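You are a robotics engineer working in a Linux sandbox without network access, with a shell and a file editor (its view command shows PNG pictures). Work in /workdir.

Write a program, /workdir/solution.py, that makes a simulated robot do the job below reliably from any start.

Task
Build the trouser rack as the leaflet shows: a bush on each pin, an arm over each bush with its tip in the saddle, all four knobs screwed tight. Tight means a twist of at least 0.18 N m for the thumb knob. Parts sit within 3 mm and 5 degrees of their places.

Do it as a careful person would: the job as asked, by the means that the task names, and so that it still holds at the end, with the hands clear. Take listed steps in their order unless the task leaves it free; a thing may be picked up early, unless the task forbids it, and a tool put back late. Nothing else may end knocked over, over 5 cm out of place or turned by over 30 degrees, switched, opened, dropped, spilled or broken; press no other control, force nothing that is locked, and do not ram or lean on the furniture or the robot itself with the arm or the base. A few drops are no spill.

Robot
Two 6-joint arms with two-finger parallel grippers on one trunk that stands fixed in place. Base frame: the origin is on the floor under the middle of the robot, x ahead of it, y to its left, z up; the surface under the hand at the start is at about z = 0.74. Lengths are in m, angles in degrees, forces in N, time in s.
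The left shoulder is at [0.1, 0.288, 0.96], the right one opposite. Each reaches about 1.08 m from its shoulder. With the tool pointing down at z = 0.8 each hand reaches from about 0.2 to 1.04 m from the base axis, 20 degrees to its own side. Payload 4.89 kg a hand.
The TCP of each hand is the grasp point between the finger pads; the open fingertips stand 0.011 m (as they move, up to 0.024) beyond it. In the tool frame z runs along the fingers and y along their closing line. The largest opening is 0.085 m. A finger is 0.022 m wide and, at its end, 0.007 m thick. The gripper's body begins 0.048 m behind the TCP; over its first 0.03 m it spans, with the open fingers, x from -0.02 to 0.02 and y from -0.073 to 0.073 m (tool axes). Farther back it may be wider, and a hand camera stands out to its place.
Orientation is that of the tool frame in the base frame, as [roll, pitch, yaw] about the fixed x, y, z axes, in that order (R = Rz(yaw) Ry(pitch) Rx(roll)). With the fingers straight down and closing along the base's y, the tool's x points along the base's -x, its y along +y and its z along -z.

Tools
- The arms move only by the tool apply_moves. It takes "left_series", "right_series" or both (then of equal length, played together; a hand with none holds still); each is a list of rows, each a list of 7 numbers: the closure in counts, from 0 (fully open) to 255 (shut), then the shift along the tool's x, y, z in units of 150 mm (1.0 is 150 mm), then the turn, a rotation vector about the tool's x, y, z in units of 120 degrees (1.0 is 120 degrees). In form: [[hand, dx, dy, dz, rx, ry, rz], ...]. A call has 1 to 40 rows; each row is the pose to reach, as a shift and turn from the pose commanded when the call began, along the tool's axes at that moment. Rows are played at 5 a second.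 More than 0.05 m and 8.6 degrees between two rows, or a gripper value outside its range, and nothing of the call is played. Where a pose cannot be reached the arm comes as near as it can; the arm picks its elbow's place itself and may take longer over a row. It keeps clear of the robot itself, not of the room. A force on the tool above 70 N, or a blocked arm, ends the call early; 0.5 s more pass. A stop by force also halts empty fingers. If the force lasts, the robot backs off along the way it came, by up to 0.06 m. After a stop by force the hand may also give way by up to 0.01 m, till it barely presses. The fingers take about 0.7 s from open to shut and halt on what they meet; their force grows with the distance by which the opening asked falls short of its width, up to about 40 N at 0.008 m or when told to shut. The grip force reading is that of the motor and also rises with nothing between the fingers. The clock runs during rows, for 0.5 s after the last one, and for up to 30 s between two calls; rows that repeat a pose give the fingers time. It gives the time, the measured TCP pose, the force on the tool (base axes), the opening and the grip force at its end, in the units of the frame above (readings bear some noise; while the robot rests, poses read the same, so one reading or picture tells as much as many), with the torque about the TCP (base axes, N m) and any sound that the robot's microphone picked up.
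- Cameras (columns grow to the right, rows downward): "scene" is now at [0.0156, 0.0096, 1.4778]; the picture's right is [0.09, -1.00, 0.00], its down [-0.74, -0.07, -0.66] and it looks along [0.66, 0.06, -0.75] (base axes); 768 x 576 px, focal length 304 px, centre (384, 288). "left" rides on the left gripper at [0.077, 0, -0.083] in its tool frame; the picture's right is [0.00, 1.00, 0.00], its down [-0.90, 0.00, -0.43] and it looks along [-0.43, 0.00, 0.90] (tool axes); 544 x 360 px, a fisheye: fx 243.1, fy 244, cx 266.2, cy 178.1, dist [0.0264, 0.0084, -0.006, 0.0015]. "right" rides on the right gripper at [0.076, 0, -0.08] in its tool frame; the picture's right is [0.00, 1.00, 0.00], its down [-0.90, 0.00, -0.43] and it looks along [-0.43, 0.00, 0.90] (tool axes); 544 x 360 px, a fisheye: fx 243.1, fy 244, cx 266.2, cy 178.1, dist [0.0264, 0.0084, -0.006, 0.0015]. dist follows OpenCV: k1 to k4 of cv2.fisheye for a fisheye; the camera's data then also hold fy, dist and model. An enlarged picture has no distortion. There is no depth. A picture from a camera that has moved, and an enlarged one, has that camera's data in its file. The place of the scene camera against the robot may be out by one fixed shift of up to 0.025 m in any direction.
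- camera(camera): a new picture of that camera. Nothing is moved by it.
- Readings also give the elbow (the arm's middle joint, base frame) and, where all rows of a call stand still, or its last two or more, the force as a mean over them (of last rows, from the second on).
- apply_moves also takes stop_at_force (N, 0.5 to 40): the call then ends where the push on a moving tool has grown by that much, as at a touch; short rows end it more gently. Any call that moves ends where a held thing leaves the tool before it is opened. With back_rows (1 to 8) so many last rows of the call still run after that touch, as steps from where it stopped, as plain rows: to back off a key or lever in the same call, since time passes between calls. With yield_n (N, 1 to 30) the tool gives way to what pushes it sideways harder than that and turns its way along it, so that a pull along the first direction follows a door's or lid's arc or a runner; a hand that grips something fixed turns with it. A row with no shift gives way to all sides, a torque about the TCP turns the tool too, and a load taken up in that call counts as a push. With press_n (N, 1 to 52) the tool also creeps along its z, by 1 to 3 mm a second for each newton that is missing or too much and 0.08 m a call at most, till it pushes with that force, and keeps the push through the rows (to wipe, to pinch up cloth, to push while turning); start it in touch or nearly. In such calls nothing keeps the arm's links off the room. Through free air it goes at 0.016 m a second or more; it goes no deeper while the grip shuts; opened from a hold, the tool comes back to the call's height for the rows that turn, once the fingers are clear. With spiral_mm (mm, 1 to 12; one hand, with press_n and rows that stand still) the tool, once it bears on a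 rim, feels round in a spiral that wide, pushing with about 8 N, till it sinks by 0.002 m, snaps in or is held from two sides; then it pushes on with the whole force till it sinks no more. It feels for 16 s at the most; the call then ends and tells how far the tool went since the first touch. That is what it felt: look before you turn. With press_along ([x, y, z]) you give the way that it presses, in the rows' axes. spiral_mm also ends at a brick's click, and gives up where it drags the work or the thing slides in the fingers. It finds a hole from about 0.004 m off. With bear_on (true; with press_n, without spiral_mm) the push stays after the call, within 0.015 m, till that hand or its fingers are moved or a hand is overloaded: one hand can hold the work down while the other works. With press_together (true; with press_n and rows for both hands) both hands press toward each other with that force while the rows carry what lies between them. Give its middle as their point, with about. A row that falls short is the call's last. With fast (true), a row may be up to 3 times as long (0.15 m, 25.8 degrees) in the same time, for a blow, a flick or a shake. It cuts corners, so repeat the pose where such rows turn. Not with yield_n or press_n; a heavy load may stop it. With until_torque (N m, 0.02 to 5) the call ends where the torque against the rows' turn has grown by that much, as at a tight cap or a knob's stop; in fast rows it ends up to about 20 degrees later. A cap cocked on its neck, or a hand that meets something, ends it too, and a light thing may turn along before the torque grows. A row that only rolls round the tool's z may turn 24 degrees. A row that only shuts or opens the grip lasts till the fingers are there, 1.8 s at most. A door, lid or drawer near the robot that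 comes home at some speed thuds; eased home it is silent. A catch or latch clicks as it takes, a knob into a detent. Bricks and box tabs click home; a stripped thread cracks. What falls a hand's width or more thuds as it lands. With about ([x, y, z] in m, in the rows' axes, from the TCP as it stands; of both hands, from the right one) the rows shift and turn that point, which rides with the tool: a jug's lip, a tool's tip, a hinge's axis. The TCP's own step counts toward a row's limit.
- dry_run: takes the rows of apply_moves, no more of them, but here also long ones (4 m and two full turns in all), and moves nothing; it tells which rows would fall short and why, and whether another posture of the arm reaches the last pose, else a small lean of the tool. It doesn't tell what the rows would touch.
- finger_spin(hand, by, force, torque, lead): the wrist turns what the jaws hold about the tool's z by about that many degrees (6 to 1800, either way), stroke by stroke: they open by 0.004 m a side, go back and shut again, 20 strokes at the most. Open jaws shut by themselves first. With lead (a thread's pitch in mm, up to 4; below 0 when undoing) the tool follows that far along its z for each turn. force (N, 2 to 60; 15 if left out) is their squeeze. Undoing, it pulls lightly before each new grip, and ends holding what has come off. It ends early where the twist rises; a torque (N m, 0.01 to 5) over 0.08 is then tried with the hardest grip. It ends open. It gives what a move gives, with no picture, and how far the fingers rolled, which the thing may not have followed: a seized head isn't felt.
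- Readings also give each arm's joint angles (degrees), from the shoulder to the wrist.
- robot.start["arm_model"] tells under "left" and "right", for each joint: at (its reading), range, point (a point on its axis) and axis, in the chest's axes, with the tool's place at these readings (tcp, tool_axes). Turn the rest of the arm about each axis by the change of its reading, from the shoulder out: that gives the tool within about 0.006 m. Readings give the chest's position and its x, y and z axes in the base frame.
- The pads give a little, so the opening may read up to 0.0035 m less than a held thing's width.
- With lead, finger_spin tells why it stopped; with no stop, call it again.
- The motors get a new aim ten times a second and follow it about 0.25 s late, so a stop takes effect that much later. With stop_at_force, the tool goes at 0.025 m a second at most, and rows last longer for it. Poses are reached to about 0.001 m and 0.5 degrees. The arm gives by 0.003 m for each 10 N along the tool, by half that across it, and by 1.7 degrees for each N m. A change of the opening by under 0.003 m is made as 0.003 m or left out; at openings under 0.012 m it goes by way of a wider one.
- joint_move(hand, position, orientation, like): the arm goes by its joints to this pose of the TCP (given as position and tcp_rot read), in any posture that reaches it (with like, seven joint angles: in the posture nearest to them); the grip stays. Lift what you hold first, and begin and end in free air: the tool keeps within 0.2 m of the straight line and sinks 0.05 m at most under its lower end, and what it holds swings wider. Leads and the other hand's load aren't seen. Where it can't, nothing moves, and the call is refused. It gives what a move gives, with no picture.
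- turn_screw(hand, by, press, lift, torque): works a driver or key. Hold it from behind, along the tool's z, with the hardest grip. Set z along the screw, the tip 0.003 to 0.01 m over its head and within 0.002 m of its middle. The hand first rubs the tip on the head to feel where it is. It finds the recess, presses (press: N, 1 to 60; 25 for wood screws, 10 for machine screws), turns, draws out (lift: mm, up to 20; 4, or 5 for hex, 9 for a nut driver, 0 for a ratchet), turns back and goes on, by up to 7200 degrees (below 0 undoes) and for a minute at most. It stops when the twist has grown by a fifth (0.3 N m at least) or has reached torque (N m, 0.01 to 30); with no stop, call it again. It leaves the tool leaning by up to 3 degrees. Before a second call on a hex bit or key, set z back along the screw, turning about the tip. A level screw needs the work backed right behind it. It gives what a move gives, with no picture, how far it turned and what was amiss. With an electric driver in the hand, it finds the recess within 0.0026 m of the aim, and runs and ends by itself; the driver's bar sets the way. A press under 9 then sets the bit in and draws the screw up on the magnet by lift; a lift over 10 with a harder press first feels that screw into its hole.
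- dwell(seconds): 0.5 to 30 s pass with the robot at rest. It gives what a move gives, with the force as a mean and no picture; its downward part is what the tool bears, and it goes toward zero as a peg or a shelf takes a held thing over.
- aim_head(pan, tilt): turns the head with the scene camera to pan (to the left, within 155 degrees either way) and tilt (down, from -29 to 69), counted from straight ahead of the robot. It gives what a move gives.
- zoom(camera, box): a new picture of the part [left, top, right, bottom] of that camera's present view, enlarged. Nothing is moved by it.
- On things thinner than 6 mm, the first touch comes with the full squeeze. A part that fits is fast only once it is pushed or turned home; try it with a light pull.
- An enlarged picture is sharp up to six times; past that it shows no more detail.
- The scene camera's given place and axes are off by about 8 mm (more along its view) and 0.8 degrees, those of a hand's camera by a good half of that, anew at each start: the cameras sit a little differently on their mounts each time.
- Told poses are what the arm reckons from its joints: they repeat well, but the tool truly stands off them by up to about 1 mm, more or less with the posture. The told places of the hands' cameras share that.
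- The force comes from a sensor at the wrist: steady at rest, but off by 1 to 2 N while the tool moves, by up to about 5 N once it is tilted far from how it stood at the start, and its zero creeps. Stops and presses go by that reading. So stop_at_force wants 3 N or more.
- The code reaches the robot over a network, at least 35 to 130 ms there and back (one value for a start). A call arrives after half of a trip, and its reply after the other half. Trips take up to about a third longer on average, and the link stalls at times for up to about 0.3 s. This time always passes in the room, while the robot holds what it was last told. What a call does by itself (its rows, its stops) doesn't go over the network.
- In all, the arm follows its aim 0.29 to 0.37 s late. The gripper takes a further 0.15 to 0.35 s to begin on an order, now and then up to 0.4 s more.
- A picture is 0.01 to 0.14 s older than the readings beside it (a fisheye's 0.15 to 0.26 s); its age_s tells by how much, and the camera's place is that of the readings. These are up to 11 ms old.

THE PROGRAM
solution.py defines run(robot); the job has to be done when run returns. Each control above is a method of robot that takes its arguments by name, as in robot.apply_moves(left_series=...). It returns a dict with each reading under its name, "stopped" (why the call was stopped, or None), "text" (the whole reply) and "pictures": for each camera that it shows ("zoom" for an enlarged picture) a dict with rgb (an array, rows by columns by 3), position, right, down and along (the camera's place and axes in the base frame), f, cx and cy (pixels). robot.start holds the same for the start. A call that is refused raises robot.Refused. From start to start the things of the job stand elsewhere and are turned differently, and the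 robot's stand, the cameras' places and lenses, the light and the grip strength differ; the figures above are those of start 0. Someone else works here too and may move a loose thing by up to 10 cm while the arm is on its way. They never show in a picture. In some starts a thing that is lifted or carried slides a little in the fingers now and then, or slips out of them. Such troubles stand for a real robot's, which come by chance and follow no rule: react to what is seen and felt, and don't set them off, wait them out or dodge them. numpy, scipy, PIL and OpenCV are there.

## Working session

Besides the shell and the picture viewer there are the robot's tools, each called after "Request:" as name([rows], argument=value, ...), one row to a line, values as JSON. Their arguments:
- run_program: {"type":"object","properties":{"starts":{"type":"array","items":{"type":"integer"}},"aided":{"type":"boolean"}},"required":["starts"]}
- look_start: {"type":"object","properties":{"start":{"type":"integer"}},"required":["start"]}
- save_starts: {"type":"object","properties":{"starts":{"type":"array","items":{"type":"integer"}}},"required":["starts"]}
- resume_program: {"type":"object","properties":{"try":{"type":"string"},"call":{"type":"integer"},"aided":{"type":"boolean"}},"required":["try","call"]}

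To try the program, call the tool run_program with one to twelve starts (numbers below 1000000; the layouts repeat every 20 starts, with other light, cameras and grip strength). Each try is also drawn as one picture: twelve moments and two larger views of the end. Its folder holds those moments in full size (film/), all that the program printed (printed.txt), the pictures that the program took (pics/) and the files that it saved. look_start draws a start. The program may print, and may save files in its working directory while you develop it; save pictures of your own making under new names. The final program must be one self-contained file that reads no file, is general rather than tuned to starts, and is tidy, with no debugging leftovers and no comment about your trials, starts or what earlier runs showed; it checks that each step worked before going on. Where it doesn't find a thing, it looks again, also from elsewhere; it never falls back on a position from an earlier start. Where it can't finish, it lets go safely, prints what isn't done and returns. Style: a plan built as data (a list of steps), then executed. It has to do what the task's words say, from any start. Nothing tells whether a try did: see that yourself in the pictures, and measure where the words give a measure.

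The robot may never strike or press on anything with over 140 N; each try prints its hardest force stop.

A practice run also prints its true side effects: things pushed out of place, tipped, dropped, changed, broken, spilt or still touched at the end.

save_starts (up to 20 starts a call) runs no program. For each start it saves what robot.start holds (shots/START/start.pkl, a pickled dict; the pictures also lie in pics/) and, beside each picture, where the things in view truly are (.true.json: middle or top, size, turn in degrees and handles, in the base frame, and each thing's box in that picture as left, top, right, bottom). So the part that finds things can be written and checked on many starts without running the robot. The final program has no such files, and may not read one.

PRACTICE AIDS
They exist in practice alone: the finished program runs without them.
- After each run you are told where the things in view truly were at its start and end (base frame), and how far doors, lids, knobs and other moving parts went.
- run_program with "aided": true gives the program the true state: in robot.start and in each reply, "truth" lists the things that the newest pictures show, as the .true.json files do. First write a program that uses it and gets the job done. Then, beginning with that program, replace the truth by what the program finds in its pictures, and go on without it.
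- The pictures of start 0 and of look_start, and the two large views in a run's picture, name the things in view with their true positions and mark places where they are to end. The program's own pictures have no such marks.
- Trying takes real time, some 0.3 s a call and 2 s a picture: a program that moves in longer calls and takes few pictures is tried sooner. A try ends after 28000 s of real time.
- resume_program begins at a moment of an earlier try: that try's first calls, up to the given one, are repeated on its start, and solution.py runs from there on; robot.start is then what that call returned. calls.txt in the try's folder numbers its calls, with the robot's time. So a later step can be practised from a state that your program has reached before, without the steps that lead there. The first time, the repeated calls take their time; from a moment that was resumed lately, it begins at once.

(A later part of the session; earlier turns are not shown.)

Request:
run_program(starts=[140,141,142,143,144,145,146,147,150,151,155,162])

```text
start 140: the program ran to its end; ended at 1525 s after 846 calls; force stops 0; side effects: none; picture: runs/030_start140/film.png
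truly, at the start (base frame, m): rack frame middle [0.682, 0.115, 0.775], turned -89.0 degrees; nylon bush middle [0.498, 0.368, 0.752], turned -112.0 degrees; trouser arm middle [0.676, 0.43, 0.762], turned -89.0 degrees; nylon bush middle [0.633, 0.364, 0.756], turned -89.0 degrees; trouser arm middle [0.675, 0.495, 0.762], turned -89.0 degrees; nylon bush middle [0.623, -0.322, 0.756], turned -20.0 degrees; trouser arm middle [0.688, -0.2, 0.762], turned -89.0 degrees; nylon bush middle [0.642, -0.136, 0.756], turned -89.0 degrees; trouser arm middle [0.69, -0.265, 0.762], turned -89.0 degrees; thumb knob middle [0.734, 0.386, 0.756], turned 156.0 degrees; thumb knob middle [0.831, 0.379, 0.756], turned 43.0 degrees; thumb knob middle [0.689, -0.143, 0.756], turned 122.0 degrees; thumb knob middle [0.765, -0.148, 0.756], turned -4.0 degrees; cream work board middle [0.682, 0.115, 0.748], turned -89.0 degrees
truly, at the end (base frame, m): rack frame middle [0.683, 0.115, 0.775], turned -89.0 degrees; nylon bush middle [0.812, 0.252, 0.786], turned -134.0 degrees; trouser arm middle [0.678, 0.16, 0.788], turned -89.0 degrees; nylon bush middle [0.813, 0.163, 0.786], turned -118.0 degrees; trouser arm middle [0.677, 0.249, 0.788], turned -89.0 degrees; nylon bush middle [0.817, -0.018, 0.786], turned -4.0 degrees; trouser arm middle [0.681, 0.07, 0.788], turned -89.0 degrees; nylon bush middle [0.815, 0.072, 0.786], turned -75.0 degrees; trouser arm middle [0.682, -0.02, 0.788], turned -89.0 degrees; thumb knob middle [0.814, 0.162, 0.803], turned 96.0 degrees; thumb knob middle [0.812, 0.252, 0.803], turned 19.0 degrees; thumb knob middle [0.817, -0.018, 0.803], turned 97.0 degrees; thumb knob middle [0.816, 0.072, 0.803], turned -16.0 degrees
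The rack is built: four bushes, four arms, four knobs screwed tight.

start 141: the program ran to its end; ended at 1511 s after 843 calls; force stops 0; side effects: none; picture: runs/030_start141/film.png
truly, at the start (base frame, m): rack frame middle [0.532, -0.034, 0.775], turned -90.0 degrees; nylon bush middle [0.488, 0.404, 0.756], turned -5.0 degrees; trouser arm middle [0.53, 0.281, 0.762], turned -90.0 degrees; nylon bush middle [0.486, 0.215, 0.756], turned -90.0 degrees; trouser arm middle [0.53, 0.346, 0.762], turned -90.0 degrees; nylon bush middle [0.446, -0.285, 0.756], turned -94.0 degrees; trouser arm middle [0.533, -0.349, 0.762], turned -90.0 degrees; nylon bush middle [0.437, -0.459, 0.756], turned -63.0 degrees; trouser arm middle [0.533, -0.414, 0.762], turned -90.0 degrees; thumb knob middle [0.708, 0.205, 0.754], turned 21.0 degrees; thumb knob middle [0.636, 0.216, 0.756], turned -90.0 degrees; thumb knob middle [0.568, -0.284, 0.756], turned -90.0 degrees; thumb knob middle [0.678, -0.279, 0.756], turned -176.0 degrees; cream work board middle [0.532, -0.034, 0.748], turned -90.0 degrees; olive lounge shorts middle [0.849, 0.185, 0.77], its own corners (two of the hem, then the upper outer ends) [[0.898, 0.176, 0.741], [0.894, 0.287, 0.741], [0.777, 0.31, 0.744], [0.752, 0.168, 0.743]], the middle of its top edge [0.826, 0.266, 0.741], 19% lying open; white lounge t-shirt middle [0.838, -0.132, 0.784], its own corners (two of the hem, then the upper outer ends) [[0.932, -0.124, 0.743], [0.828, -0.15, 0.742], [0.919, -0.003, 0.752], [0.907, -0.192, 0.741]], the middle of its top edge [0.728, -0.1, 0.745], 12% lying open
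truly, at the end (base frame, m): rack frame middle [0.532, -0.034, 0.775], turned -90.0 degrees; nylon bush middle [0.663, 0.102, 0.786], turned -35.0 degrees; trouser arm middle [0.529, 0.011, 0.788], turned -90.0 degrees; nylon bush middle [0.664, 0.011, 0.786], turned -104.0 degrees; trouser arm middle [0.529, 0.101, 0.788], turned -90.0 degrees; nylon bush middle [0.664, -0.079, 0.786], turned -80.0 degrees; trouser arm middle [0.529, -0.079, 0.788], turned -90.0 degrees; trouser arm middle [0.529, -0.169, 0.788], turned -90.0 degrees; thumb knob middle [0.664, 0.102, 0.803], turned -23.0 degrees; thumb knob middle [0.664, 0.012, 0.803], turned -128.0 degrees; thumb knob middle [0.665, -0.078, 0.803], turned -121.0 degrees; thumb knob middle [0.665, -0.168, 0.803], turned 150.0 degrees
The rack is built: four bushes, four arms, four knobs screwed tight.

start 142: the program ran to its end; ended at 1606 s after 886 calls; force stops 0; side effects: none; picture: runs/030_start142/film.png
truly, at the start (base frame, m): rack frame middle [0.626, 0.061, 0.775], turned -91.0 degrees; nylon bush middle [0.452, 0.305, 0.753], turned -40.0 degrees; trouser arm middle [0.63, 0.376, 0.762], turned -91.0 degrees; nylon bush middle [0.61, 0.311, 0.756], turned 176.0 degrees; trouser arm middle [0.631, 0.441, 0.762], turned -91.0 degrees; nylon bush middle [0.583, -0.375, 0.756], turned 16.0 degrees; trouser arm middle [0.621, -0.254, 0.762], turned -91.0 degrees; nylon bush middle [0.577, -0.188, 0.756], turned -91.0 degrees; trouser arm middle [0.62, -0.319, 0.762], turned -91.0 degrees; thumb knob middle [0.703, 0.312, 0.756], turned 178.0 degrees; thumb knob middle [0.785, 0.304, 0.756], turned -4.0 degrees; thumb knob middle [0.66, -0.177, 0.756], turned 10.0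 degrees; thumb knob middle [0.758, -0.202, 0.756], turned 150.0 degrees; cream work board middle [0.626, 0.061, 0.748], turned -91.0 degrees; rack leaflet middle [0.945, -0.38, 0.873], turned -85.0 degrees
truly, at the end (base frame, m): rack frame middle [0.628, 0.061, 0.775], turned -91.0 degrees; nylon bush middle [0.762, 0.194, 0.786], turned -130.0 degrees; trouser arm middle [0.626, 0.106, 0.788], turned -91.0 degrees; nylon bush middle [0.761, 0.103, 0.786], turned 154.0 degrees; trouser arm middle [0.627, 0.196, 0.788], turned -91.0 degrees; nylon bush middle [0.757, -0.076, 0.786], turned 45.0 degrees; trouser arm middle [0.624, 0.017, 0.788], turned -91.0 degrees; nylon bush middle [0.758, 0.014, 0.786], turned -76.0 degrees; trouser arm middle [0.623, -0.074, 0.788], turned -91.0 degrees; thumb knob middle [0.761, 0.104, 0.803], turned 109.0 degrees; thumb knob middle [0.762, 0.194, 0.803], turned -42.0 degrees; thumb knob middle [0.759, 0.014, 0.803], turned -43.0 degrees; thumb knob middle [0.758, -0.076, 0.803], turned 117.0 degrees
The rack is built: four bushes, four arms, four knobs screwed tight.

start 143: the program ran to its end; ended at 1444 s after 818 calls; force stops 0; side effects: none; picture: runs/030_start143/film.png
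truly, at the start (base frame, m): rack frame middle [0.525, 0.01, 0.775], turned -90.0 degrees; nylon bush middle [0.37, 0.245, 0.756], turned 110.0 degrees; trouser arm middle [0.525, 0.325, 0.762], turned -90.0 degrees; nylon bush middle [0.418, 0.262, 0.756], turned -167.0 degrees; trouser arm middle [0.525, 0.39, 0.762], turned -90.0 degrees; nylon bush middle [0.37, -0.257, 0.756], turned -39.0 degrees; trouser arm middle [0.525, -0.305, 0.762], turned -90.0 degrees; nylon bush middle [0.542, -0.419, 0.756], turned -167.0 degrees; trouser arm middle [0.525, -0.37, 0.762], turned -90.0 degrees; thumb knob middle [0.534, 0.275, 0.756], turned 126.0 degrees; thumb knob middle [0.596, 0.264, 0.756], turned -171.0 degrees; thumb knob middle [0.514, -0.234, 0.756], turned -102.0 degrees; thumb knob middle [0.619, -0.414, 0.756], turned -29.0 degrees; rack leaflet middle [0.885, -0.424, 0.873], turned -94.0 degrees; white lounge t-shirt middle [0.838, -0.083, 0.784], its own corners (two of the hem, then the upper outer ends) [[0.932, -0.075, 0.743], [0.828, -0.101, 0.742], [0.919, 0.046, 0.752], [0.907, -0.142, 0.741]], the middle of its top edge [0.728, -0.051, 0.745], 12% lying open; cream work board middle [0.525, 0.01, 0.748], turned -90.0 degrees
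truly, at the end (base frame, m): rack frame middle [0.524, 0.01, 0.775], turned -90.0 degrees; nylon bush middle [0.656, 0.145, 0.786], turned 95.0 degrees; trouser arm middle [0.52, 0.054, 0.788], turned -90.0 degrees; nylon bush middle [0.656, 0.054, 0.786], turned 179.0 degrees; trouser arm middle [0.521, 0.145, 0.788], turned -90.0 degrees; nylon bush middle [0.656, -0.035, 0.786], turned -25.0 degrees; trouser arm middle [0.521, -0.035, 0.788], turned -90.0 degrees; nylon bush middle [0.656, -0.125, 0.786], turned -137.0 degrees; trouser arm middle [0.521, -0.125, 0.788], turned -90.0 degrees; thumb knob middle [0.656, 0.145, 0.803], turned 93.0 degrees; thumb knob middle [0.656, 0.055, 0.803], turned 155.0 degrees; thumb knob middle [0.656, -0.035, 0.803], turned -149.0 degrees; thumb knob middle [0.656, -0.125, 0.803], turned -34.0 degrees
The rack is built: four bushes, four arms, four knobs screwed tight.

start 144: the program ran to its end; ended at 1619 s after 852 calls; force stops 0; side effects: none; picture: runs/030_start144/film.png
truly, at the start (base frame, m): rack frame middle [0.625, -0.04, 0.775], turned -90.0 degrees; nylon bush middle [0.483, 0.227, 0.756], turned 102.0 degrees; trouser arm middle [0.625, 0.275, 0.762], turned -90.0 degrees; nylon bush middle [0.533, 0.195, 0.756], turned -66.0 degrees; trouser arm middle [0.695, 0.397, 0.755], turned -101.0 degrees; nylon bush middle [0.627, -0.459, 0.756], turned 166.0 degrees; trouser arm middle [0.625, -0.355, 0.762], turned -90.0 degrees; nylon bush middle [0.605, -0.314, 0.756], turned -155.0 degrees; trouser arm middle [0.625, -0.42, 0.762], turned -90.0 degrees; thumb knob middle [0.718, 0.228, 0.756], turned 51.0 degrees; thumb knob middle [0.801, 0.198, 0.754], turned 101.0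 degrees; thumb knob middle [0.581, -0.486, 0.754], turned -46.0 degrees; thumb knob middle [0.747, -0.305, 0.756], turned 86.0 degrees; cream work board middle [0.625, -0.04, 0.748], turned -90.0 degrees; rack leaflet middle [0.942, -0.473, 0.873], turned -99.0 degrees
truly, at the end (base frame, m): rack frame middle [0.626, -0.039, 0.775], turned -90.0 degrees; nylon bush middle [0.758, 0.006, 0.786], turned 102.0 degrees; trouser arm middle [0.623, 0.006, 0.788], turned -90.0 degrees; nylon bush middle [0.758, 0.095, 0.786], turned -35.0 degrees; trouser arm middle [0.624, 0.096, 0.788], turned -90.0 degrees; nylon bush middle [0.758, -0.174, 0.786], turned -149.0 degrees; trouser arm middle [0.623, -0.084, 0.788], turned -90.0 degrees; nylon bush middle [0.758, -0.085, 0.786], turned -140.0 degrees; trouser arm middle [0.623, -0.174, 0.788], turned -90.0 degrees; thumb knob middle [0.758, 0.096, 0.803], turned -28.0 degrees; thumb knob middle [0.758, 0.006, 0.803], turned 65.0 degrees; thumb knob middle [0.758, -0.174, 0.803], turned 6.0 degrees; thumb knob middle [0.758, -0.084, 0.803], turned 128.0 degrees
The rack is built: four bushes, four arms, four knobs screwed tight.

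start 145: the program ran to its end; ended at 1556 s after 871 calls; force stops 0; side effects: none; picture: runs/030_start145/film.png
truly, at the start (base frame, m): rack frame middle [0.525, -0.04, 0.775], turned -90.0 degrees; nylon bush middle [0.437, 0.379, 0.756], turned -103.0 degrees; trouser arm middle [0.525, 0.275, 0.762], turned -90.0 degrees; nylon bush middle [0.438, 0.323, 0.756], turned 124.0 degrees; trouser arm middle [0.615, 0.387, 0.755], turned 80.0 degrees; nylon bush middle [0.452, -0.464, 0.756], turned -69.0 degrees; trouser arm middle [0.525, -0.355, 0.762], turned -90.0 degrees; nylon bush middle [0.547, -0.309, 0.756], turned -136.0 degrees; trouser arm middle [0.525, -0.42, 0.762], turned -90.0 degrees; thumb knob middle [0.532, 0.229, 0.756], turned -50.0 degrees; thumb knob middle [0.63, 0.21, 0.756], turned -90.0 degrees; thumb knob middle [0.565, -0.464, 0.756], turned 109.0 degrees; thumb knob middle [0.622, -0.307, 0.756], turned 27.0 degrees; rack leaflet middle [0.853, -0.451, 0.873], turned -90.0 degrees; white lounge t-shirt middle [0.838, -0.133, 0.784], its own corners (two of the hem, then the upper outer ends) [[0.932, -0.125, 0.743], [0.828, -0.151, 0.742], [0.919, -0.004, 0.752], [0.907, -0.192, 0.741]], the middle of its top edge [0.728, -0.101, 0.745], 12% lying open; olive lounge shorts middle [0.849, 0.184, 0.77], its own corners (two of the hem, then the upper outer ends) [[0.898, 0.176, 0.741], [0.894, 0.287, 0.741], [0.778, 0.309, 0.744], [0.752, 0.168, 0.743]], the middle of its top edge [0.826, 0.266, 0.741], 19% lying open
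truly, at the end (base frame, m): rack frame middle [0.525, -0.042, 0.775], turned -90.0 degrees; nylon bush middle [0.658, 0.092, 0.786], turned -135.0 degrees; trouser arm middle [0.523, 0.003, 0.788], turned -90.0 degrees; nylon bush middle [0.657, 0.002, 0.786], turned 93.0 degrees; trouser arm middle [0.522, 0.094, 0.788], turned -90.0 degrees; nylon bush middle [0.656, -0.178, 0.786], turned -25.0 degrees; trouser arm middle [0.522, -0.087, 0.788], turned -90.0 degrees; nylon bush middle [0.657, -0.088, 0.786], turned -121.0 degrees; trouser arm middle [0.521, -0.177, 0.788], turned -90.0 degrees; thumb knob middle [0.658, 0.092, 0.803], turned -84.0 degrees; thumb knob middle [0.657, 0.002, 0.803], turned -133.0 degrees; thumb knob middle [0.656, -0.178, 0.803], turned 120.0 degrees; thumb knob middle [0.657, -0.088, 0.803], turned 0.0 degrees
The rack is built: four bushes, four arms, four knobs screwed tight.

start 146: the program ran to its end; ended at 1522 s after 849 calls; force stops 0; side effects: none; picture: runs/030_start146/film.png
truly, at the start (base frame, m): rack frame middle [0.672, -0.038, 0.775], turned -91.0 degrees; nylon bush middle [0.585, 0.217, 0.756], turned -99.0 degrees; trouser arm middle [0.693, 0.283, 0.762], turned -91.0 degrees; nylon bush middle [0.513, 0.259, 0.756], turned 108.0 degrees; trouser arm middle [0.679, 0.342, 0.762], turned -91.0 degrees; nylon bush middle [0.589, -0.314, 0.756], turned 87.0 degrees; trouser arm middle [0.665, -0.353, 0.762], turned -91.0 degrees; nylon bush middle [0.645, -0.273, 0.756], turned 3.0 degrees; trouser arm middle [0.664, -0.418, 0.762], turned -91.0 degrees; thumb knob middle [0.716, 0.234, 0.756], turned 137.0 degrees; thumb knob middle [0.823, 0.216, 0.756], turned 150.0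 degrees; thumb knob middle [0.702, -0.288, 0.756], turned -91.0 degrees; thumb knob middle [0.731, -0.485, 0.755], turned -25.0 degrees; cream work board middle [0.672, -0.038, 0.748], turned -91.0 degrees
truly, at the end (base frame, m): rack frame middle [0.673, -0.038, 0.775], turned -91.0 degrees; nylon bush middle [0.806, 0.005, 0.786], turned -114.0 degrees; trouser arm middle [0.671, 0.007, 0.788], turned -91.0 degrees; nylon bush middle [0.808, 0.095, 0.786], turned 91.0 degrees; trouser arm middle [0.673, 0.098, 0.788], turned -91.0 degrees; nylon bush middle [0.803, -0.175, 0.786], turned 100.0 degrees; trouser arm middle [0.67, -0.082, 0.788], turned -91.0 degrees; nylon bush middle [0.805, -0.084, 0.786], turned -43.0 degrees; trouser arm middle [0.669, -0.172, 0.788], turned -91.0 degrees; thumb knob middle [0.808, 0.095, 0.803], turned 88.0 degrees; thumb knob middle [0.806, 0.005, 0.803], turned 121.0 degrees; thumb knob middle [0.804, -0.085, 0.803], turned -122.0 degrees; thumb knob middle [0.803, -0.175, 0.803], turned 14.0 degrees
The rack is built: four bushes, four arms, four knobs screwed tight.

start 147: the program ran to its end; ended at 1613 s after 876 calls; force stops 0; side effects: none; picture: runs/030_start147/film.png
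truly, at the start (base frame, m): rack frame middle [0.625, 0.01, 0.775], turned -90.0 degrees; nylon bush middle [0.446, 0.225, 0.752], turned -149.0 degrees; trouser arm middle [0.625, 0.325, 0.762], turned -90.0 degrees; nylon bush middle [0.446, 0.171, 0.752], turned 155.0 degrees; trouser arm middle [0.658, 0.458, 0.753], turned -110.0 degrees; nylon bush middle [0.446, -0.071, 0.752], turned -164.0 degrees; trouser arm middle [0.625, -0.305, 0.762], turned -90.0 degrees; nylon bush middle [0.446, -0.233, 0.753], turned -78.0 degrees; trouser arm middle [0.625, -0.37, 0.762], turned -90.0 degrees; thumb knob middle [0.66, 0.26, 0.756], turned -90.0 degrees; thumb knob middle [0.73, 0.26, 0.756], turned -90.0 degrees; thumb knob middle [0.561, -0.44, 0.753], turned -137.0 degrees; thumb knob middle [0.792, -0.261, 0.756], turned 159.0 degrees; cream work board middle [0.625, 0.01, 0.748], turned -90.0 degrees
truly, at the end (base frame, m): rack frame middle [0.626, 0.009, 0.775], turned -90.0 degrees; nylon bush middle [0.759, 0.143, 0.786], turned -153.0 degrees; trouser arm middle [0.623, 0.053, 0.788], turned -91.0 degrees; nylon bush middle [0.758, 0.052, 0.786], turned 168.0 degrees; trouser arm middle [0.624, 0.144, 0.788], turned -90.0 degrees; nylon bush middle [0.758, -0.037, 0.786], turned -177.0 degrees; trouser arm middle [0.623, -0.036, 0.788], turned -90.0 degrees; nylon bush middle [0.757, -0.128, 0.786], turned -76.0 degrees; trouser arm middle [0.623, -0.126, 0.788], turned -91.0 degrees; thumb knob middle [0.759, 0.143, 0.803], turned -117.0 degrees; thumb knob middle [0.759, 0.053, 0.803], turned -120.0 degrees; thumb knob middle [0.757, -0.127, 0.803], turned -114.0 degrees; thumb knob middle [0.758, -0.037, 0.803], turned 151.0 degrees
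The rack is built: four bushes, four arms, four knobs screwed tight.

start 150: the program ran to its end; ended at 1570 s after 850 calls; force stops 0; side effects: none; picture: runs/030_start150/film.png
truly, at the start (base frame, m): rack frame middle [0.538, -0.035, 0.775], turned -90.0 degrees; nylon bush middle [0.413, 0.241, 0.756], turned -170.0 degrees; trouser arm middle [0.536, 0.28, 0.762], turned -90.0 degrees; nylon bush middle [0.479, 0.213, 0.756], turned -113.0 degrees; trouser arm middle [0.559, 0.357, 0.759], turned -102.0 degrees; nylon bush middle [0.535, -0.471, 0.756], turned -17.0 degrees; trouser arm middle [0.539, -0.35, 0.762], turned -90.0 degrees; nylon bush middle [0.377, -0.286, 0.756], turned 108.0 degrees; trouser arm middle [0.539, -0.415, 0.762], turned -90.0 degrees; thumb knob middle [0.533, 0.224, 0.756], turned -161.0 degrees; thumb knob middle [0.631, 0.229, 0.756], turned -178.0 degrees; thumb knob middle [0.542, -0.304, 0.756], turned -162.0 degrees; thumb knob middle [0.604, -0.293, 0.756], turned -61.0 degrees; cream work board middle [0.538, -0.035, 0.748], turned -90.0 degrees; rack leaflet middle [0.84, -0.458, 0.873], turned -87.0 degrees; white lounge t-shirt middle [0.838, -0.133, 0.784], its own corners (two of the hem, then the upper outer ends) [[0.932, -0.125, 0.743], [0.828, -0.151, 0.742], [0.919, -0.004, 0.752], [0.907, -0.192, 0.741]], the middle of its top edge [0.728, -0.101, 0.745], 12% lying open
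truly, at the end (base frame, m): rack frame middle [0.539, -0.035, 0.775], turned -90.0 degrees; nylon bush middle [0.67, 0.101, 0.786], turned -126.0 degrees; trouser arm middle [0.535, 0.01, 0.788], turned -90.0 degrees; nylon bush middle [0.67, 0.01, 0.786], turned -128.0 degrees; trouser arm middle [0.535, 0.1, 0.788], turned -90.0 degrees; nylon bush middle [0.671, -0.17, 0.786], turned 14.0 degrees; trouser arm middle [0.535, -0.08, 0.788], turned -90.0 degrees; nylon bush middle [0.67, -0.08, 0.786], turned 122.0 degrees; trouser arm middle [0.536, -0.17, 0.788], turned -90.0 degrees; thumb knob middle [0.67, 0.1, 0.803], turned 149.0 degrees; thumb knob middle [0.671, 0.01, 0.803], turned 137.0 degrees; thumb knob middle [0.671, -0.17, 0.803], turned 168.0 degrees; thumb knob middle [0.671, -0.08, 0.803], turned -82.0 degrees
The rack is built: four bushes, four arms, four knobs screwed tight.

start 151: the program ran to its end; ended at 1494 s after 814 calls; force stops 0; side effects: none; picture: runs/030_start151/film.png
truly, at the start (base frame, m): rack frame middle [0.526, -0.098, 0.775], turned -89.0 degrees; nylon bush middle [0.346, -0.062, 0.752], turned -74.0 degrees; trouser arm middle [0.52, 0.217, 0.762], turned -89.0 degrees; nylon bush middle [0.476, 0.151, 0.756], turned -89.0 degrees; trouser arm middle [0.559, 0.323, 0.755], turned 85.0 degrees; nylon bush middle [0.524, -0.365, 0.756], turned 61.0 degrees; trouser arm middle [0.532, -0.413, 0.762], turned -89.0 degrees; nylon bush middle [0.373, -0.378, 0.756], turned 10.0 degrees; trouser arm middle [0.534, -0.478, 0.762], turned -89.0 degrees; thumb knob middle [0.543, 0.177, 0.756], turned -4.0 degrees; thumb knob middle [0.626, 0.154, 0.756], turned -89.0 degrees; thumb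 knob middle [0.471, -0.34, 0.756], turned 126.0 degrees; thumb knob middle [0.675, -0.364, 0.756], turned 150.0 degrees; olive lounge shorts middle [0.849, 0.135, 0.77], its own corners (two of the hem, then the upper outer ends) [[0.898, 0.126, 0.741], [0.894, 0.237, 0.741], [0.777, 0.26, 0.744], [0.752, 0.118, 0.743]], the middle of its top edge [0.826, 0.216, 0.741], 19% lying open; cream work board middle [0.526, -0.098, 0.748], turned -89.0 degrees; white lounge t-shirt middle [0.838, -0.182, 0.784], its own corners (two of the hem, then the upper outer ends) [[0.932, -0.174, 0.743], [0.828, -0.2, 0.742], [0.919, -0.053, 0.752], [0.907, -0.242, 0.741]], the middle of its top edge [0.728, -0.15, 0.745], 12% lying open
truly, at the end (base frame, m): rack frame middle [0.527, -0.098, 0.775], turned -89.0 degrees; nylon bush middle [0.657, 0.039, 0.786], turned -50.0 degrees; trouser arm middle [0.524, -0.053, 0.788], turned -89.0 degrees; nylon bush middle [0.659, -0.051, 0.786], turned -103.0 degrees; trouser arm middle [0.523, 0.037, 0.788], turned -89.0 degrees; nylon bush middle [0.66, -0.14, 0.786], turned 92.0 degrees; trouser arm middle [0.525, -0.143, 0.788], turned -89.0 degrees; nylon bush middle [0.661, -0.231, 0.786], turned 55.0 degrees; trouser arm middle [0.527, -0.233, 0.788], turned -89.0 degrees; thumb knob middle [0.657, 0.039, 0.803], turned -54.0 degrees; thumb knob middle [0.659, -0.051, 0.803], turned -129.0 degrees; thumb knob middle [0.66, -0.141, 0.803], turned 60.0 degrees; thumb knob middle [0.662, -0.231, 0.803], turned 87.0 degrees
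The rack is built: four bushes, four arms, four knobs screwed tight.

start 155: the program ran to its end; ended at 1705 s after 915 calls; force stops 0; side effects: none; picture: runs/030_start155/film.png
truly, at the start (base frame, m): rack frame middle [0.589, 0.024, 0.775], turned -90.0 degrees; nylon bush middle [0.535, 0.265, 0.756], turned 79.0 degrees; trouser arm middle [0.586, 0.339, 0.762], turned -90.0 degrees; nylon bush middle [0.43, 0.271, 0.756], turned -176.0 degrees; trouser arm middle [0.586, 0.404, 0.762], turned -90.0 degrees; nylon bush middle [0.398, -0.257, 0.748], turned -139.0 degrees; trouser arm middle [0.591, -0.291, 0.762], turned -90.0 degrees; nylon bush middle [0.546, -0.227, 0.756], turned -90.0 degrees; trouser arm middle [0.563, -0.366, 0.759], turned -92.0 degrees; thumb knob middle [0.645, 0.288, 0.756], turned -36.0 degrees; thumb knob middle [0.692, 0.275, 0.756], turned -90.0 degrees; thumb knob middle [0.497, -0.231, 0.756], turned -94.0 degrees; thumb knob middle [0.729, -0.223, 0.756], turned -3.0 degrees; olive lounge shorts middle [0.899, 0.234, 0.77], its own corners (two of the hem, then the upper outer ends) [[0.948, 0.226, 0.741], [0.944, 0.337, 0.741], [0.828, 0.359, 0.744], [0.802, 0.218, 0.743]], the middle of its top edge [0.876, 0.316, 0.741], 19% lying open; cream work board middle [0.589, 0.024, 0.748], turned -90.0 degrees; white lounge t-shirt middle [0.888, -0.083, 0.784], its own corners (two of the hem, then the upper outer ends) [[0.982, -0.075, 0.743], [0.878, -0.101, 0.742], [0.969, 0.046, 0.752], [0.957, -0.142, 0.741]], the middle of its top edge [0.778, -0.051, 0.745], 12% lying open
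truly, at the end (base frame, m): rack frame middle [0.59, 0.023, 0.775], turned -90.0 degrees; nylon bush middle [0.722, 0.068, 0.786], turned 111.0 degrees; trouser arm middle [0.587, 0.068, 0.788], turned -90.0 degrees; nylon bush middle [0.722, 0.157, 0.786], turned 169.0 degrees; trouser arm middle [0.587, 0.158, 0.788], turned -90.0 degrees; nylon bush middle [0.722, -0.113, 0.786], turned -119.0 degrees; trouser arm middle [0.587, -0.022, 0.788], turned -90.0 degrees; nylon bush middle [0.722, -0.023, 0.786], turned -75.0 degrees; trouser arm middle [0.587, -0.112, 0.788], turned -90.0 degrees; thumb knob middle [0.722, 0.158, 0.803], turned -90.0 degrees; thumb knob middle [0.722, 0.068, 0.803], turned 169.0 degrees; thumb knob middle [0.722, -0.112, 0.803], turned -115.0 degrees; thumb knob middle [0.722, -0.022, 0.803], turned -25.0 degrees
The rack is built: four bushes, four arms, four knobs screwed tight.

start 162: the program ran to its end; ended at 1460 s after 798 calls; force stops 0; side effects: none; picture: runs/030_start162/film.png
truly, at the start (base frame, m): rack frame middle [0.626, 0.061, 0.775], turned -91.0 degrees; nylon bush middle [0.452, 0.305, 0.753], turned -40.0 degrees; trouser arm middle [0.63, 0.376, 0.762], turned -91.0 degrees; nylon bush middle [0.61, 0.311, 0.756], turned 176.0 degrees; trouser arm middle [0.631, 0.441, 0.762], turned -91.0 degrees; nylon bush middle [0.583, -0.375, 0.756], turned 16.0 degrees; trouser arm middle [0.621, -0.254, 0.762], turned -91.0 degrees; nylon bush middle [0.577, -0.188, 0.756], turned -91.0 degrees; trouser arm middle [0.62, -0.319, 0.762], turned -91.0 degrees; thumb knob middle [0.703, 0.312, 0.756], turned 178.0 degrees; thumb knob middle [0.785, 0.304, 0.756], turned -4.0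 degrees; thumb knob middle [0.66, -0.177, 0.756], turned 10.0 degrees; thumb knob middle [0.758, -0.202, 0.756], turned 150.0 degrees; cream work board middle [0.626, 0.061, 0.748], turned -91.0 degrees; rack leaflet middle [0.945, -0.38, 0.873], turned -85.0 degrees; olive lounge shorts middle [0.949, 0.284, 0.77], its own corners (two of the hem, then the upper outer ends) [[0.998, 0.276, 0.741], [0.994, 0.387, 0.741], [0.878, 0.409, 0.744], [0.852, 0.268, 0.743]], the middle of its top edge [0.926, 0.366, 0.741], 19% lying open
truly, at the end (base frame, m): rack frame middle [0.626, 0.061, 0.775], turned -91.0 degrees; nylon bush middle [0.76, 0.194, 0.786], turned -135.0 degrees; trouser arm middle [0.624, 0.106, 0.788], turned -91.0 degrees; nylon bush middle [0.759, 0.104, 0.786], turned 159.0 degrees; trouser arm middle [0.625, 0.195, 0.788], turned -91.0 degrees; nylon bush middle [0.756, -0.077, 0.786], turned 44.0 degrees; trouser arm middle [0.623, 0.016, 0.788], turned -91.0 degrees; nylon bush middle [0.757, 0.013, 0.786], turned -76.0 degrees; trouser arm middle [0.621, -0.074, 0.788], turned -91.0 degrees; thumb knob middle [0.759, 0.103, 0.803], turned 121.0 degrees; thumb knob middle [0.76, 0.193, 0.803], turned -39.0 degrees; thumb knob middle [0.757, 0.013, 0.803], turned -76.0 degrees; thumb knob middle [0.756, -0.077, 0.803], turned 126.0 degrees
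The rack is built: four bushes, four arms, four knobs screwed tight.
```

```bash
cd /workdir/dev; cat build.sh; ls src; wc -l src/*.py; awk 'length>120' src/*.py | wc -l; ls /workdir/runs | tail -15; grep PRINT /workdir/runs/030_*/log.txt | cut -c1-220
```

```text
#!/bin/bash
# build.sh final | build.sh dev [python snippet]
cd /workdir/dev; cat src/*.py > ../solution.py
if [ "$1" = dev ]; then cat trace.py >> ../solution.py; echo "$2" >> ../solution.py; fi
python3 -m py_compile ../solution.py && rm -rf ../__pycache__; wc -l ../solution.py
00_head.py
10_pose.py
20_solids.py
30_vision.py
40_find.py
45_recognise.py
50_hand.py
55_bench.py
60_setup.py
65_handle.py
70_build.py
80_plan.py
   29 src/00_head.py
   73 src/10_pose.py
  197 src/20_solids.py
  177 src/30_vision.py
   55 src/40_find.py
  134 src/45_recognise.py
  148 src/50_hand.py
  195 src/55_bench.py
  121 src/60_setup.py
  163 src/65_handle.py
  248 src/70_build.py
   58 src/80_plan.py
 1598 total
0
029_start137
029_start138
029_start139
030_start140
030_start141
030_start142
030_start143
030_start144
030_start145
030_start146
030_start147
030_start150
030_start151
030_start155
030_start162
/workdir/runs/030_start140/log.txt: 819.7 PRINT A knob is down and bears 0.30 N m.
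/workdir/runs/030_start140/log.txt:1031.7 PRINT A knob is down and bears 0.29 N m.
/workdir/runs/030_start140/log.txt:1297.7 PRINT A knob is down and bears 0.28 N m.
/workdir/runs/030_start140/log.txt:1516.5 PRINT A knob is down and bears 0.29 N m.
/workdir/runs/030_start140/log.txt:1524.9 PRINT The rack is built: four bushes, four arms, four knobs screwed tight.
/workdir/runs/030_start141/log.txt: 841.0 PRINT A knob is down and bears 0.29 N m.
/workdir/runs/030_start141/log.txt:1074.0 PRINT A knob is down and bears 0.28 N m.
/workdir/runs/030_start141/log.txt:1292.9 PRINT A knob is down and bears 0.30 N m.
/workdir/runs/030_start141/log.txt:1504.0 PRINT A knob is down and bears 0.32 N m.
/workdir/runs/030_start141/log.txt:1511.4 PRINT The rack is built: four bushes, four arms, four knobs screwed tight.
/workdir/runs/030_start142/log.txt:  49.2 PRINT Trying to put the bush on the inner left pin: the bush is no longer where it was seen
/workdir/runs/030_start142/log.txt: 965.0 PRINT A knob is down and bears 0.30 N m.
/workdir/runs/030_start142/log.txt:1172.9 PRINT A knob is down and bears 0.33 N m.
/workdir/runs/030_start142/log.txt:1385.0 PRINT A knob is down and bears 0.30 N m.
/workdir/runs/030_start142/log.txt:1598.1 PRINT A knob is down and bears 0.29 N m.
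/workdir/runs/030_start142/log.txt:1606.2 PRINT The rack is built: four bushes, four arms, four knobs screwed tight.
/workdir/runs/030_start143/log.txt: 757.6 PRINT A knob is down and bears 0.32 N m.
/workdir/runs/030_start143/log.txt: 967.8 PRINT A knob is down and bears 0.29 N m.
/workdir/runs/030_start143/log.txt:1193.9 PRINT A knob is down and bears 0.30 N m.
/workdir/runs/030_start143/log.txt:1436.1 PRINT A knob is down and bears 0.28 N m.
/workdir/runs/030_start143/log.txt:1443.8 PRINT The rack is built: four bushes, four arms, four knobs screwed tight.
/workdir/runs/030_start144/log.txt:  53.6 PRINT Trying to put the bush on the inner left pin: the bush is no longer where it was seen
/workdir/runs/030_start144/log.txt: 980.1 PRINT A knob is down and bears 0.28 N m.
/workdir/runs/030_start144/log.txt:1182.3 PRINT A knob is down and bears 0.36 N m.
/workdir/runs/030_start144/log.txt:1402.1 PRINT A knob is down and bears 0.29 N m.
/workdir/runs/030_start144/log.txt:1611.2 PRINT A knob is down and bears 0.28 N m.
/workdir/runs/030_start144/log.txt:1618.8 PRINT The rack is built: four bushes, four arms, four knobs screwed tight.
/workdir/runs/030_start145/log.txt: 348.8 PRINT Trying to put the arm on the inner left pin: the left hand did not get to its place (stopped in row 6 (left hand): the held thing left the tool; the commanded pose is now t
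/workdir/runs/030_start145/log.txt: 917.6 PRINT A knob is down and bears 0.31 N m.
/workdir/runs/030_start145/log.txt:1114.3 PRINT A knob is down and bears 0.30 N m.
/workdir/runs/030_start145/log.txt:1340.8 PRINT A knob is down and bears 0.32 N m.
/workdir/runs/030_start145/log.txt:1548.2 PRINT A knob is down and bears 0.34 N m.
/workdir/runs/030_start145/log.txt:1555.6 PRINT The rack is built: four bushes, four arms, four knobs screwed tight.
/workdir/runs/030_start146/log.txt: 841.1 PRINT A knob is down and bears 0.28 N m.
/workdir/runs/030_start146/log.txt:1068.2 PRINT A knob is down and bears 0.31 N m.
/workdir/runs/030_start146/log.txt:1291.1 PRINT A knob is down and bears 0.34 N m.
/workdir/runs/030_start146/log.txt:1514.1 PRINT A knob is down and bears 0.30 N m.
/workdir/runs/030_start146/log.txt:1521.8 PRINT The rack is built: four bushes, four arms, four knobs screwed tight.
/workdir/runs/030_start147/log.txt: 909.9 PRINT A knob is down and bears 0.28 N m.
/workdir/runs/030_start147/log.txt:1121.0 PRINT A knob is down and bears 0.30 N m.
/workdir/runs/030_start147/log.txt:1375.0 PRINT A knob is down and bears 0.30 N m.
/workdir/runs/030_start147/log.txt:1605.1 PRINT A knob is down and bears 0.30 N m.
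/workdir/runs/030_start147/log.txt:1612.9 PRINT The rack is built: four bushes, four arms, four knobs screwed tight.
/workdir/runs/030_start150/log.txt: 891.5 PRINT A knob is down and bears 0.30 N m.
/workdir/runs/030_start150/log.txt:1110.5 PRINT A knob is down and bears 0.34 N m.
/workdir/runs/030_start150/log.txt:1332.0 PRINT A knob is down and bears 0.29 N m.
/workdir/runs/030_start150/log.txt:1562.1 PRINT A knob is down and bears 0.29 N m.
/workdir/runs/030_start150/log.txt:1569.7 PRINT The rack is built: four bushes, four arms, four knobs screwed tight.
/workdir/runs/030_start151/log.txt: 874.4 PRINT A knob is down and bears 0.30 N m.
/workdir/runs/030_start151/log.txt:1061.9 PRINT A knob is down and bears 0.31 N m.
/workdir/runs/030_start151/log.txt:1277.7 PRINT A knob is down and bears 0.35 N m.
/workdir/runs/030_start151/log.txt:1489.3 PRINT A knob is down and bears 0.32 N m.
/workdir/runs/030_start151/log.txt:1494.2 PRINT The rack is built: four bushes, four arms, four knobs screwed tight.
/workdir/runs/030_start155/log.txt:  50.3 PRINT Trying to put the bush on the inner left pin: the bush is no longer where it was seen
/workdir/runs/030_start155/log.txt: 421.7 PRINT Trying to true up the left camera: the left camera does not show the bush from all sides
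/workdir/runs/030_start155/log.txt:1029.0 PRINT A knob is down and bears 0.32 N m.
/workdir/runs/030_start155/log.txt:1247.7 PRINT A knob is down and bears 0.31 N m.
/workdir/runs/030_start155/log.txt:1476.2 PRINT A knob is down and bears 0.29 N m.
/workdir/runs/030_start155/log.txt:1696.5 PRINT A knob is down and bears 0.30 N m.
/workdir/runs/030_start155/log.txt:1704.5 PRINT The rack is built: four bushes, four arms, four knobs screwed tight.
/workdir/runs/030_start162/log.txt: 811.5 PRINT A knob is down and bears 0.31 N m.
/workdir/runs/030_start162/log.txt:1017.7 PRINT A knob is down and bears 0.32 N m.
/workdir/runs/030_start162/log.txt:1248.2 PRINT A knob is down and bears 0.28 N m.
/workdir/runs/030_start162/log.txt:1451.5 PRINT A knob is down and bears 0.28 N m.
/workdir/runs/030_start162/log.txt:1459.5 PRINT The rack is built: four bushes, four arms, four knobs screwed tight.
```

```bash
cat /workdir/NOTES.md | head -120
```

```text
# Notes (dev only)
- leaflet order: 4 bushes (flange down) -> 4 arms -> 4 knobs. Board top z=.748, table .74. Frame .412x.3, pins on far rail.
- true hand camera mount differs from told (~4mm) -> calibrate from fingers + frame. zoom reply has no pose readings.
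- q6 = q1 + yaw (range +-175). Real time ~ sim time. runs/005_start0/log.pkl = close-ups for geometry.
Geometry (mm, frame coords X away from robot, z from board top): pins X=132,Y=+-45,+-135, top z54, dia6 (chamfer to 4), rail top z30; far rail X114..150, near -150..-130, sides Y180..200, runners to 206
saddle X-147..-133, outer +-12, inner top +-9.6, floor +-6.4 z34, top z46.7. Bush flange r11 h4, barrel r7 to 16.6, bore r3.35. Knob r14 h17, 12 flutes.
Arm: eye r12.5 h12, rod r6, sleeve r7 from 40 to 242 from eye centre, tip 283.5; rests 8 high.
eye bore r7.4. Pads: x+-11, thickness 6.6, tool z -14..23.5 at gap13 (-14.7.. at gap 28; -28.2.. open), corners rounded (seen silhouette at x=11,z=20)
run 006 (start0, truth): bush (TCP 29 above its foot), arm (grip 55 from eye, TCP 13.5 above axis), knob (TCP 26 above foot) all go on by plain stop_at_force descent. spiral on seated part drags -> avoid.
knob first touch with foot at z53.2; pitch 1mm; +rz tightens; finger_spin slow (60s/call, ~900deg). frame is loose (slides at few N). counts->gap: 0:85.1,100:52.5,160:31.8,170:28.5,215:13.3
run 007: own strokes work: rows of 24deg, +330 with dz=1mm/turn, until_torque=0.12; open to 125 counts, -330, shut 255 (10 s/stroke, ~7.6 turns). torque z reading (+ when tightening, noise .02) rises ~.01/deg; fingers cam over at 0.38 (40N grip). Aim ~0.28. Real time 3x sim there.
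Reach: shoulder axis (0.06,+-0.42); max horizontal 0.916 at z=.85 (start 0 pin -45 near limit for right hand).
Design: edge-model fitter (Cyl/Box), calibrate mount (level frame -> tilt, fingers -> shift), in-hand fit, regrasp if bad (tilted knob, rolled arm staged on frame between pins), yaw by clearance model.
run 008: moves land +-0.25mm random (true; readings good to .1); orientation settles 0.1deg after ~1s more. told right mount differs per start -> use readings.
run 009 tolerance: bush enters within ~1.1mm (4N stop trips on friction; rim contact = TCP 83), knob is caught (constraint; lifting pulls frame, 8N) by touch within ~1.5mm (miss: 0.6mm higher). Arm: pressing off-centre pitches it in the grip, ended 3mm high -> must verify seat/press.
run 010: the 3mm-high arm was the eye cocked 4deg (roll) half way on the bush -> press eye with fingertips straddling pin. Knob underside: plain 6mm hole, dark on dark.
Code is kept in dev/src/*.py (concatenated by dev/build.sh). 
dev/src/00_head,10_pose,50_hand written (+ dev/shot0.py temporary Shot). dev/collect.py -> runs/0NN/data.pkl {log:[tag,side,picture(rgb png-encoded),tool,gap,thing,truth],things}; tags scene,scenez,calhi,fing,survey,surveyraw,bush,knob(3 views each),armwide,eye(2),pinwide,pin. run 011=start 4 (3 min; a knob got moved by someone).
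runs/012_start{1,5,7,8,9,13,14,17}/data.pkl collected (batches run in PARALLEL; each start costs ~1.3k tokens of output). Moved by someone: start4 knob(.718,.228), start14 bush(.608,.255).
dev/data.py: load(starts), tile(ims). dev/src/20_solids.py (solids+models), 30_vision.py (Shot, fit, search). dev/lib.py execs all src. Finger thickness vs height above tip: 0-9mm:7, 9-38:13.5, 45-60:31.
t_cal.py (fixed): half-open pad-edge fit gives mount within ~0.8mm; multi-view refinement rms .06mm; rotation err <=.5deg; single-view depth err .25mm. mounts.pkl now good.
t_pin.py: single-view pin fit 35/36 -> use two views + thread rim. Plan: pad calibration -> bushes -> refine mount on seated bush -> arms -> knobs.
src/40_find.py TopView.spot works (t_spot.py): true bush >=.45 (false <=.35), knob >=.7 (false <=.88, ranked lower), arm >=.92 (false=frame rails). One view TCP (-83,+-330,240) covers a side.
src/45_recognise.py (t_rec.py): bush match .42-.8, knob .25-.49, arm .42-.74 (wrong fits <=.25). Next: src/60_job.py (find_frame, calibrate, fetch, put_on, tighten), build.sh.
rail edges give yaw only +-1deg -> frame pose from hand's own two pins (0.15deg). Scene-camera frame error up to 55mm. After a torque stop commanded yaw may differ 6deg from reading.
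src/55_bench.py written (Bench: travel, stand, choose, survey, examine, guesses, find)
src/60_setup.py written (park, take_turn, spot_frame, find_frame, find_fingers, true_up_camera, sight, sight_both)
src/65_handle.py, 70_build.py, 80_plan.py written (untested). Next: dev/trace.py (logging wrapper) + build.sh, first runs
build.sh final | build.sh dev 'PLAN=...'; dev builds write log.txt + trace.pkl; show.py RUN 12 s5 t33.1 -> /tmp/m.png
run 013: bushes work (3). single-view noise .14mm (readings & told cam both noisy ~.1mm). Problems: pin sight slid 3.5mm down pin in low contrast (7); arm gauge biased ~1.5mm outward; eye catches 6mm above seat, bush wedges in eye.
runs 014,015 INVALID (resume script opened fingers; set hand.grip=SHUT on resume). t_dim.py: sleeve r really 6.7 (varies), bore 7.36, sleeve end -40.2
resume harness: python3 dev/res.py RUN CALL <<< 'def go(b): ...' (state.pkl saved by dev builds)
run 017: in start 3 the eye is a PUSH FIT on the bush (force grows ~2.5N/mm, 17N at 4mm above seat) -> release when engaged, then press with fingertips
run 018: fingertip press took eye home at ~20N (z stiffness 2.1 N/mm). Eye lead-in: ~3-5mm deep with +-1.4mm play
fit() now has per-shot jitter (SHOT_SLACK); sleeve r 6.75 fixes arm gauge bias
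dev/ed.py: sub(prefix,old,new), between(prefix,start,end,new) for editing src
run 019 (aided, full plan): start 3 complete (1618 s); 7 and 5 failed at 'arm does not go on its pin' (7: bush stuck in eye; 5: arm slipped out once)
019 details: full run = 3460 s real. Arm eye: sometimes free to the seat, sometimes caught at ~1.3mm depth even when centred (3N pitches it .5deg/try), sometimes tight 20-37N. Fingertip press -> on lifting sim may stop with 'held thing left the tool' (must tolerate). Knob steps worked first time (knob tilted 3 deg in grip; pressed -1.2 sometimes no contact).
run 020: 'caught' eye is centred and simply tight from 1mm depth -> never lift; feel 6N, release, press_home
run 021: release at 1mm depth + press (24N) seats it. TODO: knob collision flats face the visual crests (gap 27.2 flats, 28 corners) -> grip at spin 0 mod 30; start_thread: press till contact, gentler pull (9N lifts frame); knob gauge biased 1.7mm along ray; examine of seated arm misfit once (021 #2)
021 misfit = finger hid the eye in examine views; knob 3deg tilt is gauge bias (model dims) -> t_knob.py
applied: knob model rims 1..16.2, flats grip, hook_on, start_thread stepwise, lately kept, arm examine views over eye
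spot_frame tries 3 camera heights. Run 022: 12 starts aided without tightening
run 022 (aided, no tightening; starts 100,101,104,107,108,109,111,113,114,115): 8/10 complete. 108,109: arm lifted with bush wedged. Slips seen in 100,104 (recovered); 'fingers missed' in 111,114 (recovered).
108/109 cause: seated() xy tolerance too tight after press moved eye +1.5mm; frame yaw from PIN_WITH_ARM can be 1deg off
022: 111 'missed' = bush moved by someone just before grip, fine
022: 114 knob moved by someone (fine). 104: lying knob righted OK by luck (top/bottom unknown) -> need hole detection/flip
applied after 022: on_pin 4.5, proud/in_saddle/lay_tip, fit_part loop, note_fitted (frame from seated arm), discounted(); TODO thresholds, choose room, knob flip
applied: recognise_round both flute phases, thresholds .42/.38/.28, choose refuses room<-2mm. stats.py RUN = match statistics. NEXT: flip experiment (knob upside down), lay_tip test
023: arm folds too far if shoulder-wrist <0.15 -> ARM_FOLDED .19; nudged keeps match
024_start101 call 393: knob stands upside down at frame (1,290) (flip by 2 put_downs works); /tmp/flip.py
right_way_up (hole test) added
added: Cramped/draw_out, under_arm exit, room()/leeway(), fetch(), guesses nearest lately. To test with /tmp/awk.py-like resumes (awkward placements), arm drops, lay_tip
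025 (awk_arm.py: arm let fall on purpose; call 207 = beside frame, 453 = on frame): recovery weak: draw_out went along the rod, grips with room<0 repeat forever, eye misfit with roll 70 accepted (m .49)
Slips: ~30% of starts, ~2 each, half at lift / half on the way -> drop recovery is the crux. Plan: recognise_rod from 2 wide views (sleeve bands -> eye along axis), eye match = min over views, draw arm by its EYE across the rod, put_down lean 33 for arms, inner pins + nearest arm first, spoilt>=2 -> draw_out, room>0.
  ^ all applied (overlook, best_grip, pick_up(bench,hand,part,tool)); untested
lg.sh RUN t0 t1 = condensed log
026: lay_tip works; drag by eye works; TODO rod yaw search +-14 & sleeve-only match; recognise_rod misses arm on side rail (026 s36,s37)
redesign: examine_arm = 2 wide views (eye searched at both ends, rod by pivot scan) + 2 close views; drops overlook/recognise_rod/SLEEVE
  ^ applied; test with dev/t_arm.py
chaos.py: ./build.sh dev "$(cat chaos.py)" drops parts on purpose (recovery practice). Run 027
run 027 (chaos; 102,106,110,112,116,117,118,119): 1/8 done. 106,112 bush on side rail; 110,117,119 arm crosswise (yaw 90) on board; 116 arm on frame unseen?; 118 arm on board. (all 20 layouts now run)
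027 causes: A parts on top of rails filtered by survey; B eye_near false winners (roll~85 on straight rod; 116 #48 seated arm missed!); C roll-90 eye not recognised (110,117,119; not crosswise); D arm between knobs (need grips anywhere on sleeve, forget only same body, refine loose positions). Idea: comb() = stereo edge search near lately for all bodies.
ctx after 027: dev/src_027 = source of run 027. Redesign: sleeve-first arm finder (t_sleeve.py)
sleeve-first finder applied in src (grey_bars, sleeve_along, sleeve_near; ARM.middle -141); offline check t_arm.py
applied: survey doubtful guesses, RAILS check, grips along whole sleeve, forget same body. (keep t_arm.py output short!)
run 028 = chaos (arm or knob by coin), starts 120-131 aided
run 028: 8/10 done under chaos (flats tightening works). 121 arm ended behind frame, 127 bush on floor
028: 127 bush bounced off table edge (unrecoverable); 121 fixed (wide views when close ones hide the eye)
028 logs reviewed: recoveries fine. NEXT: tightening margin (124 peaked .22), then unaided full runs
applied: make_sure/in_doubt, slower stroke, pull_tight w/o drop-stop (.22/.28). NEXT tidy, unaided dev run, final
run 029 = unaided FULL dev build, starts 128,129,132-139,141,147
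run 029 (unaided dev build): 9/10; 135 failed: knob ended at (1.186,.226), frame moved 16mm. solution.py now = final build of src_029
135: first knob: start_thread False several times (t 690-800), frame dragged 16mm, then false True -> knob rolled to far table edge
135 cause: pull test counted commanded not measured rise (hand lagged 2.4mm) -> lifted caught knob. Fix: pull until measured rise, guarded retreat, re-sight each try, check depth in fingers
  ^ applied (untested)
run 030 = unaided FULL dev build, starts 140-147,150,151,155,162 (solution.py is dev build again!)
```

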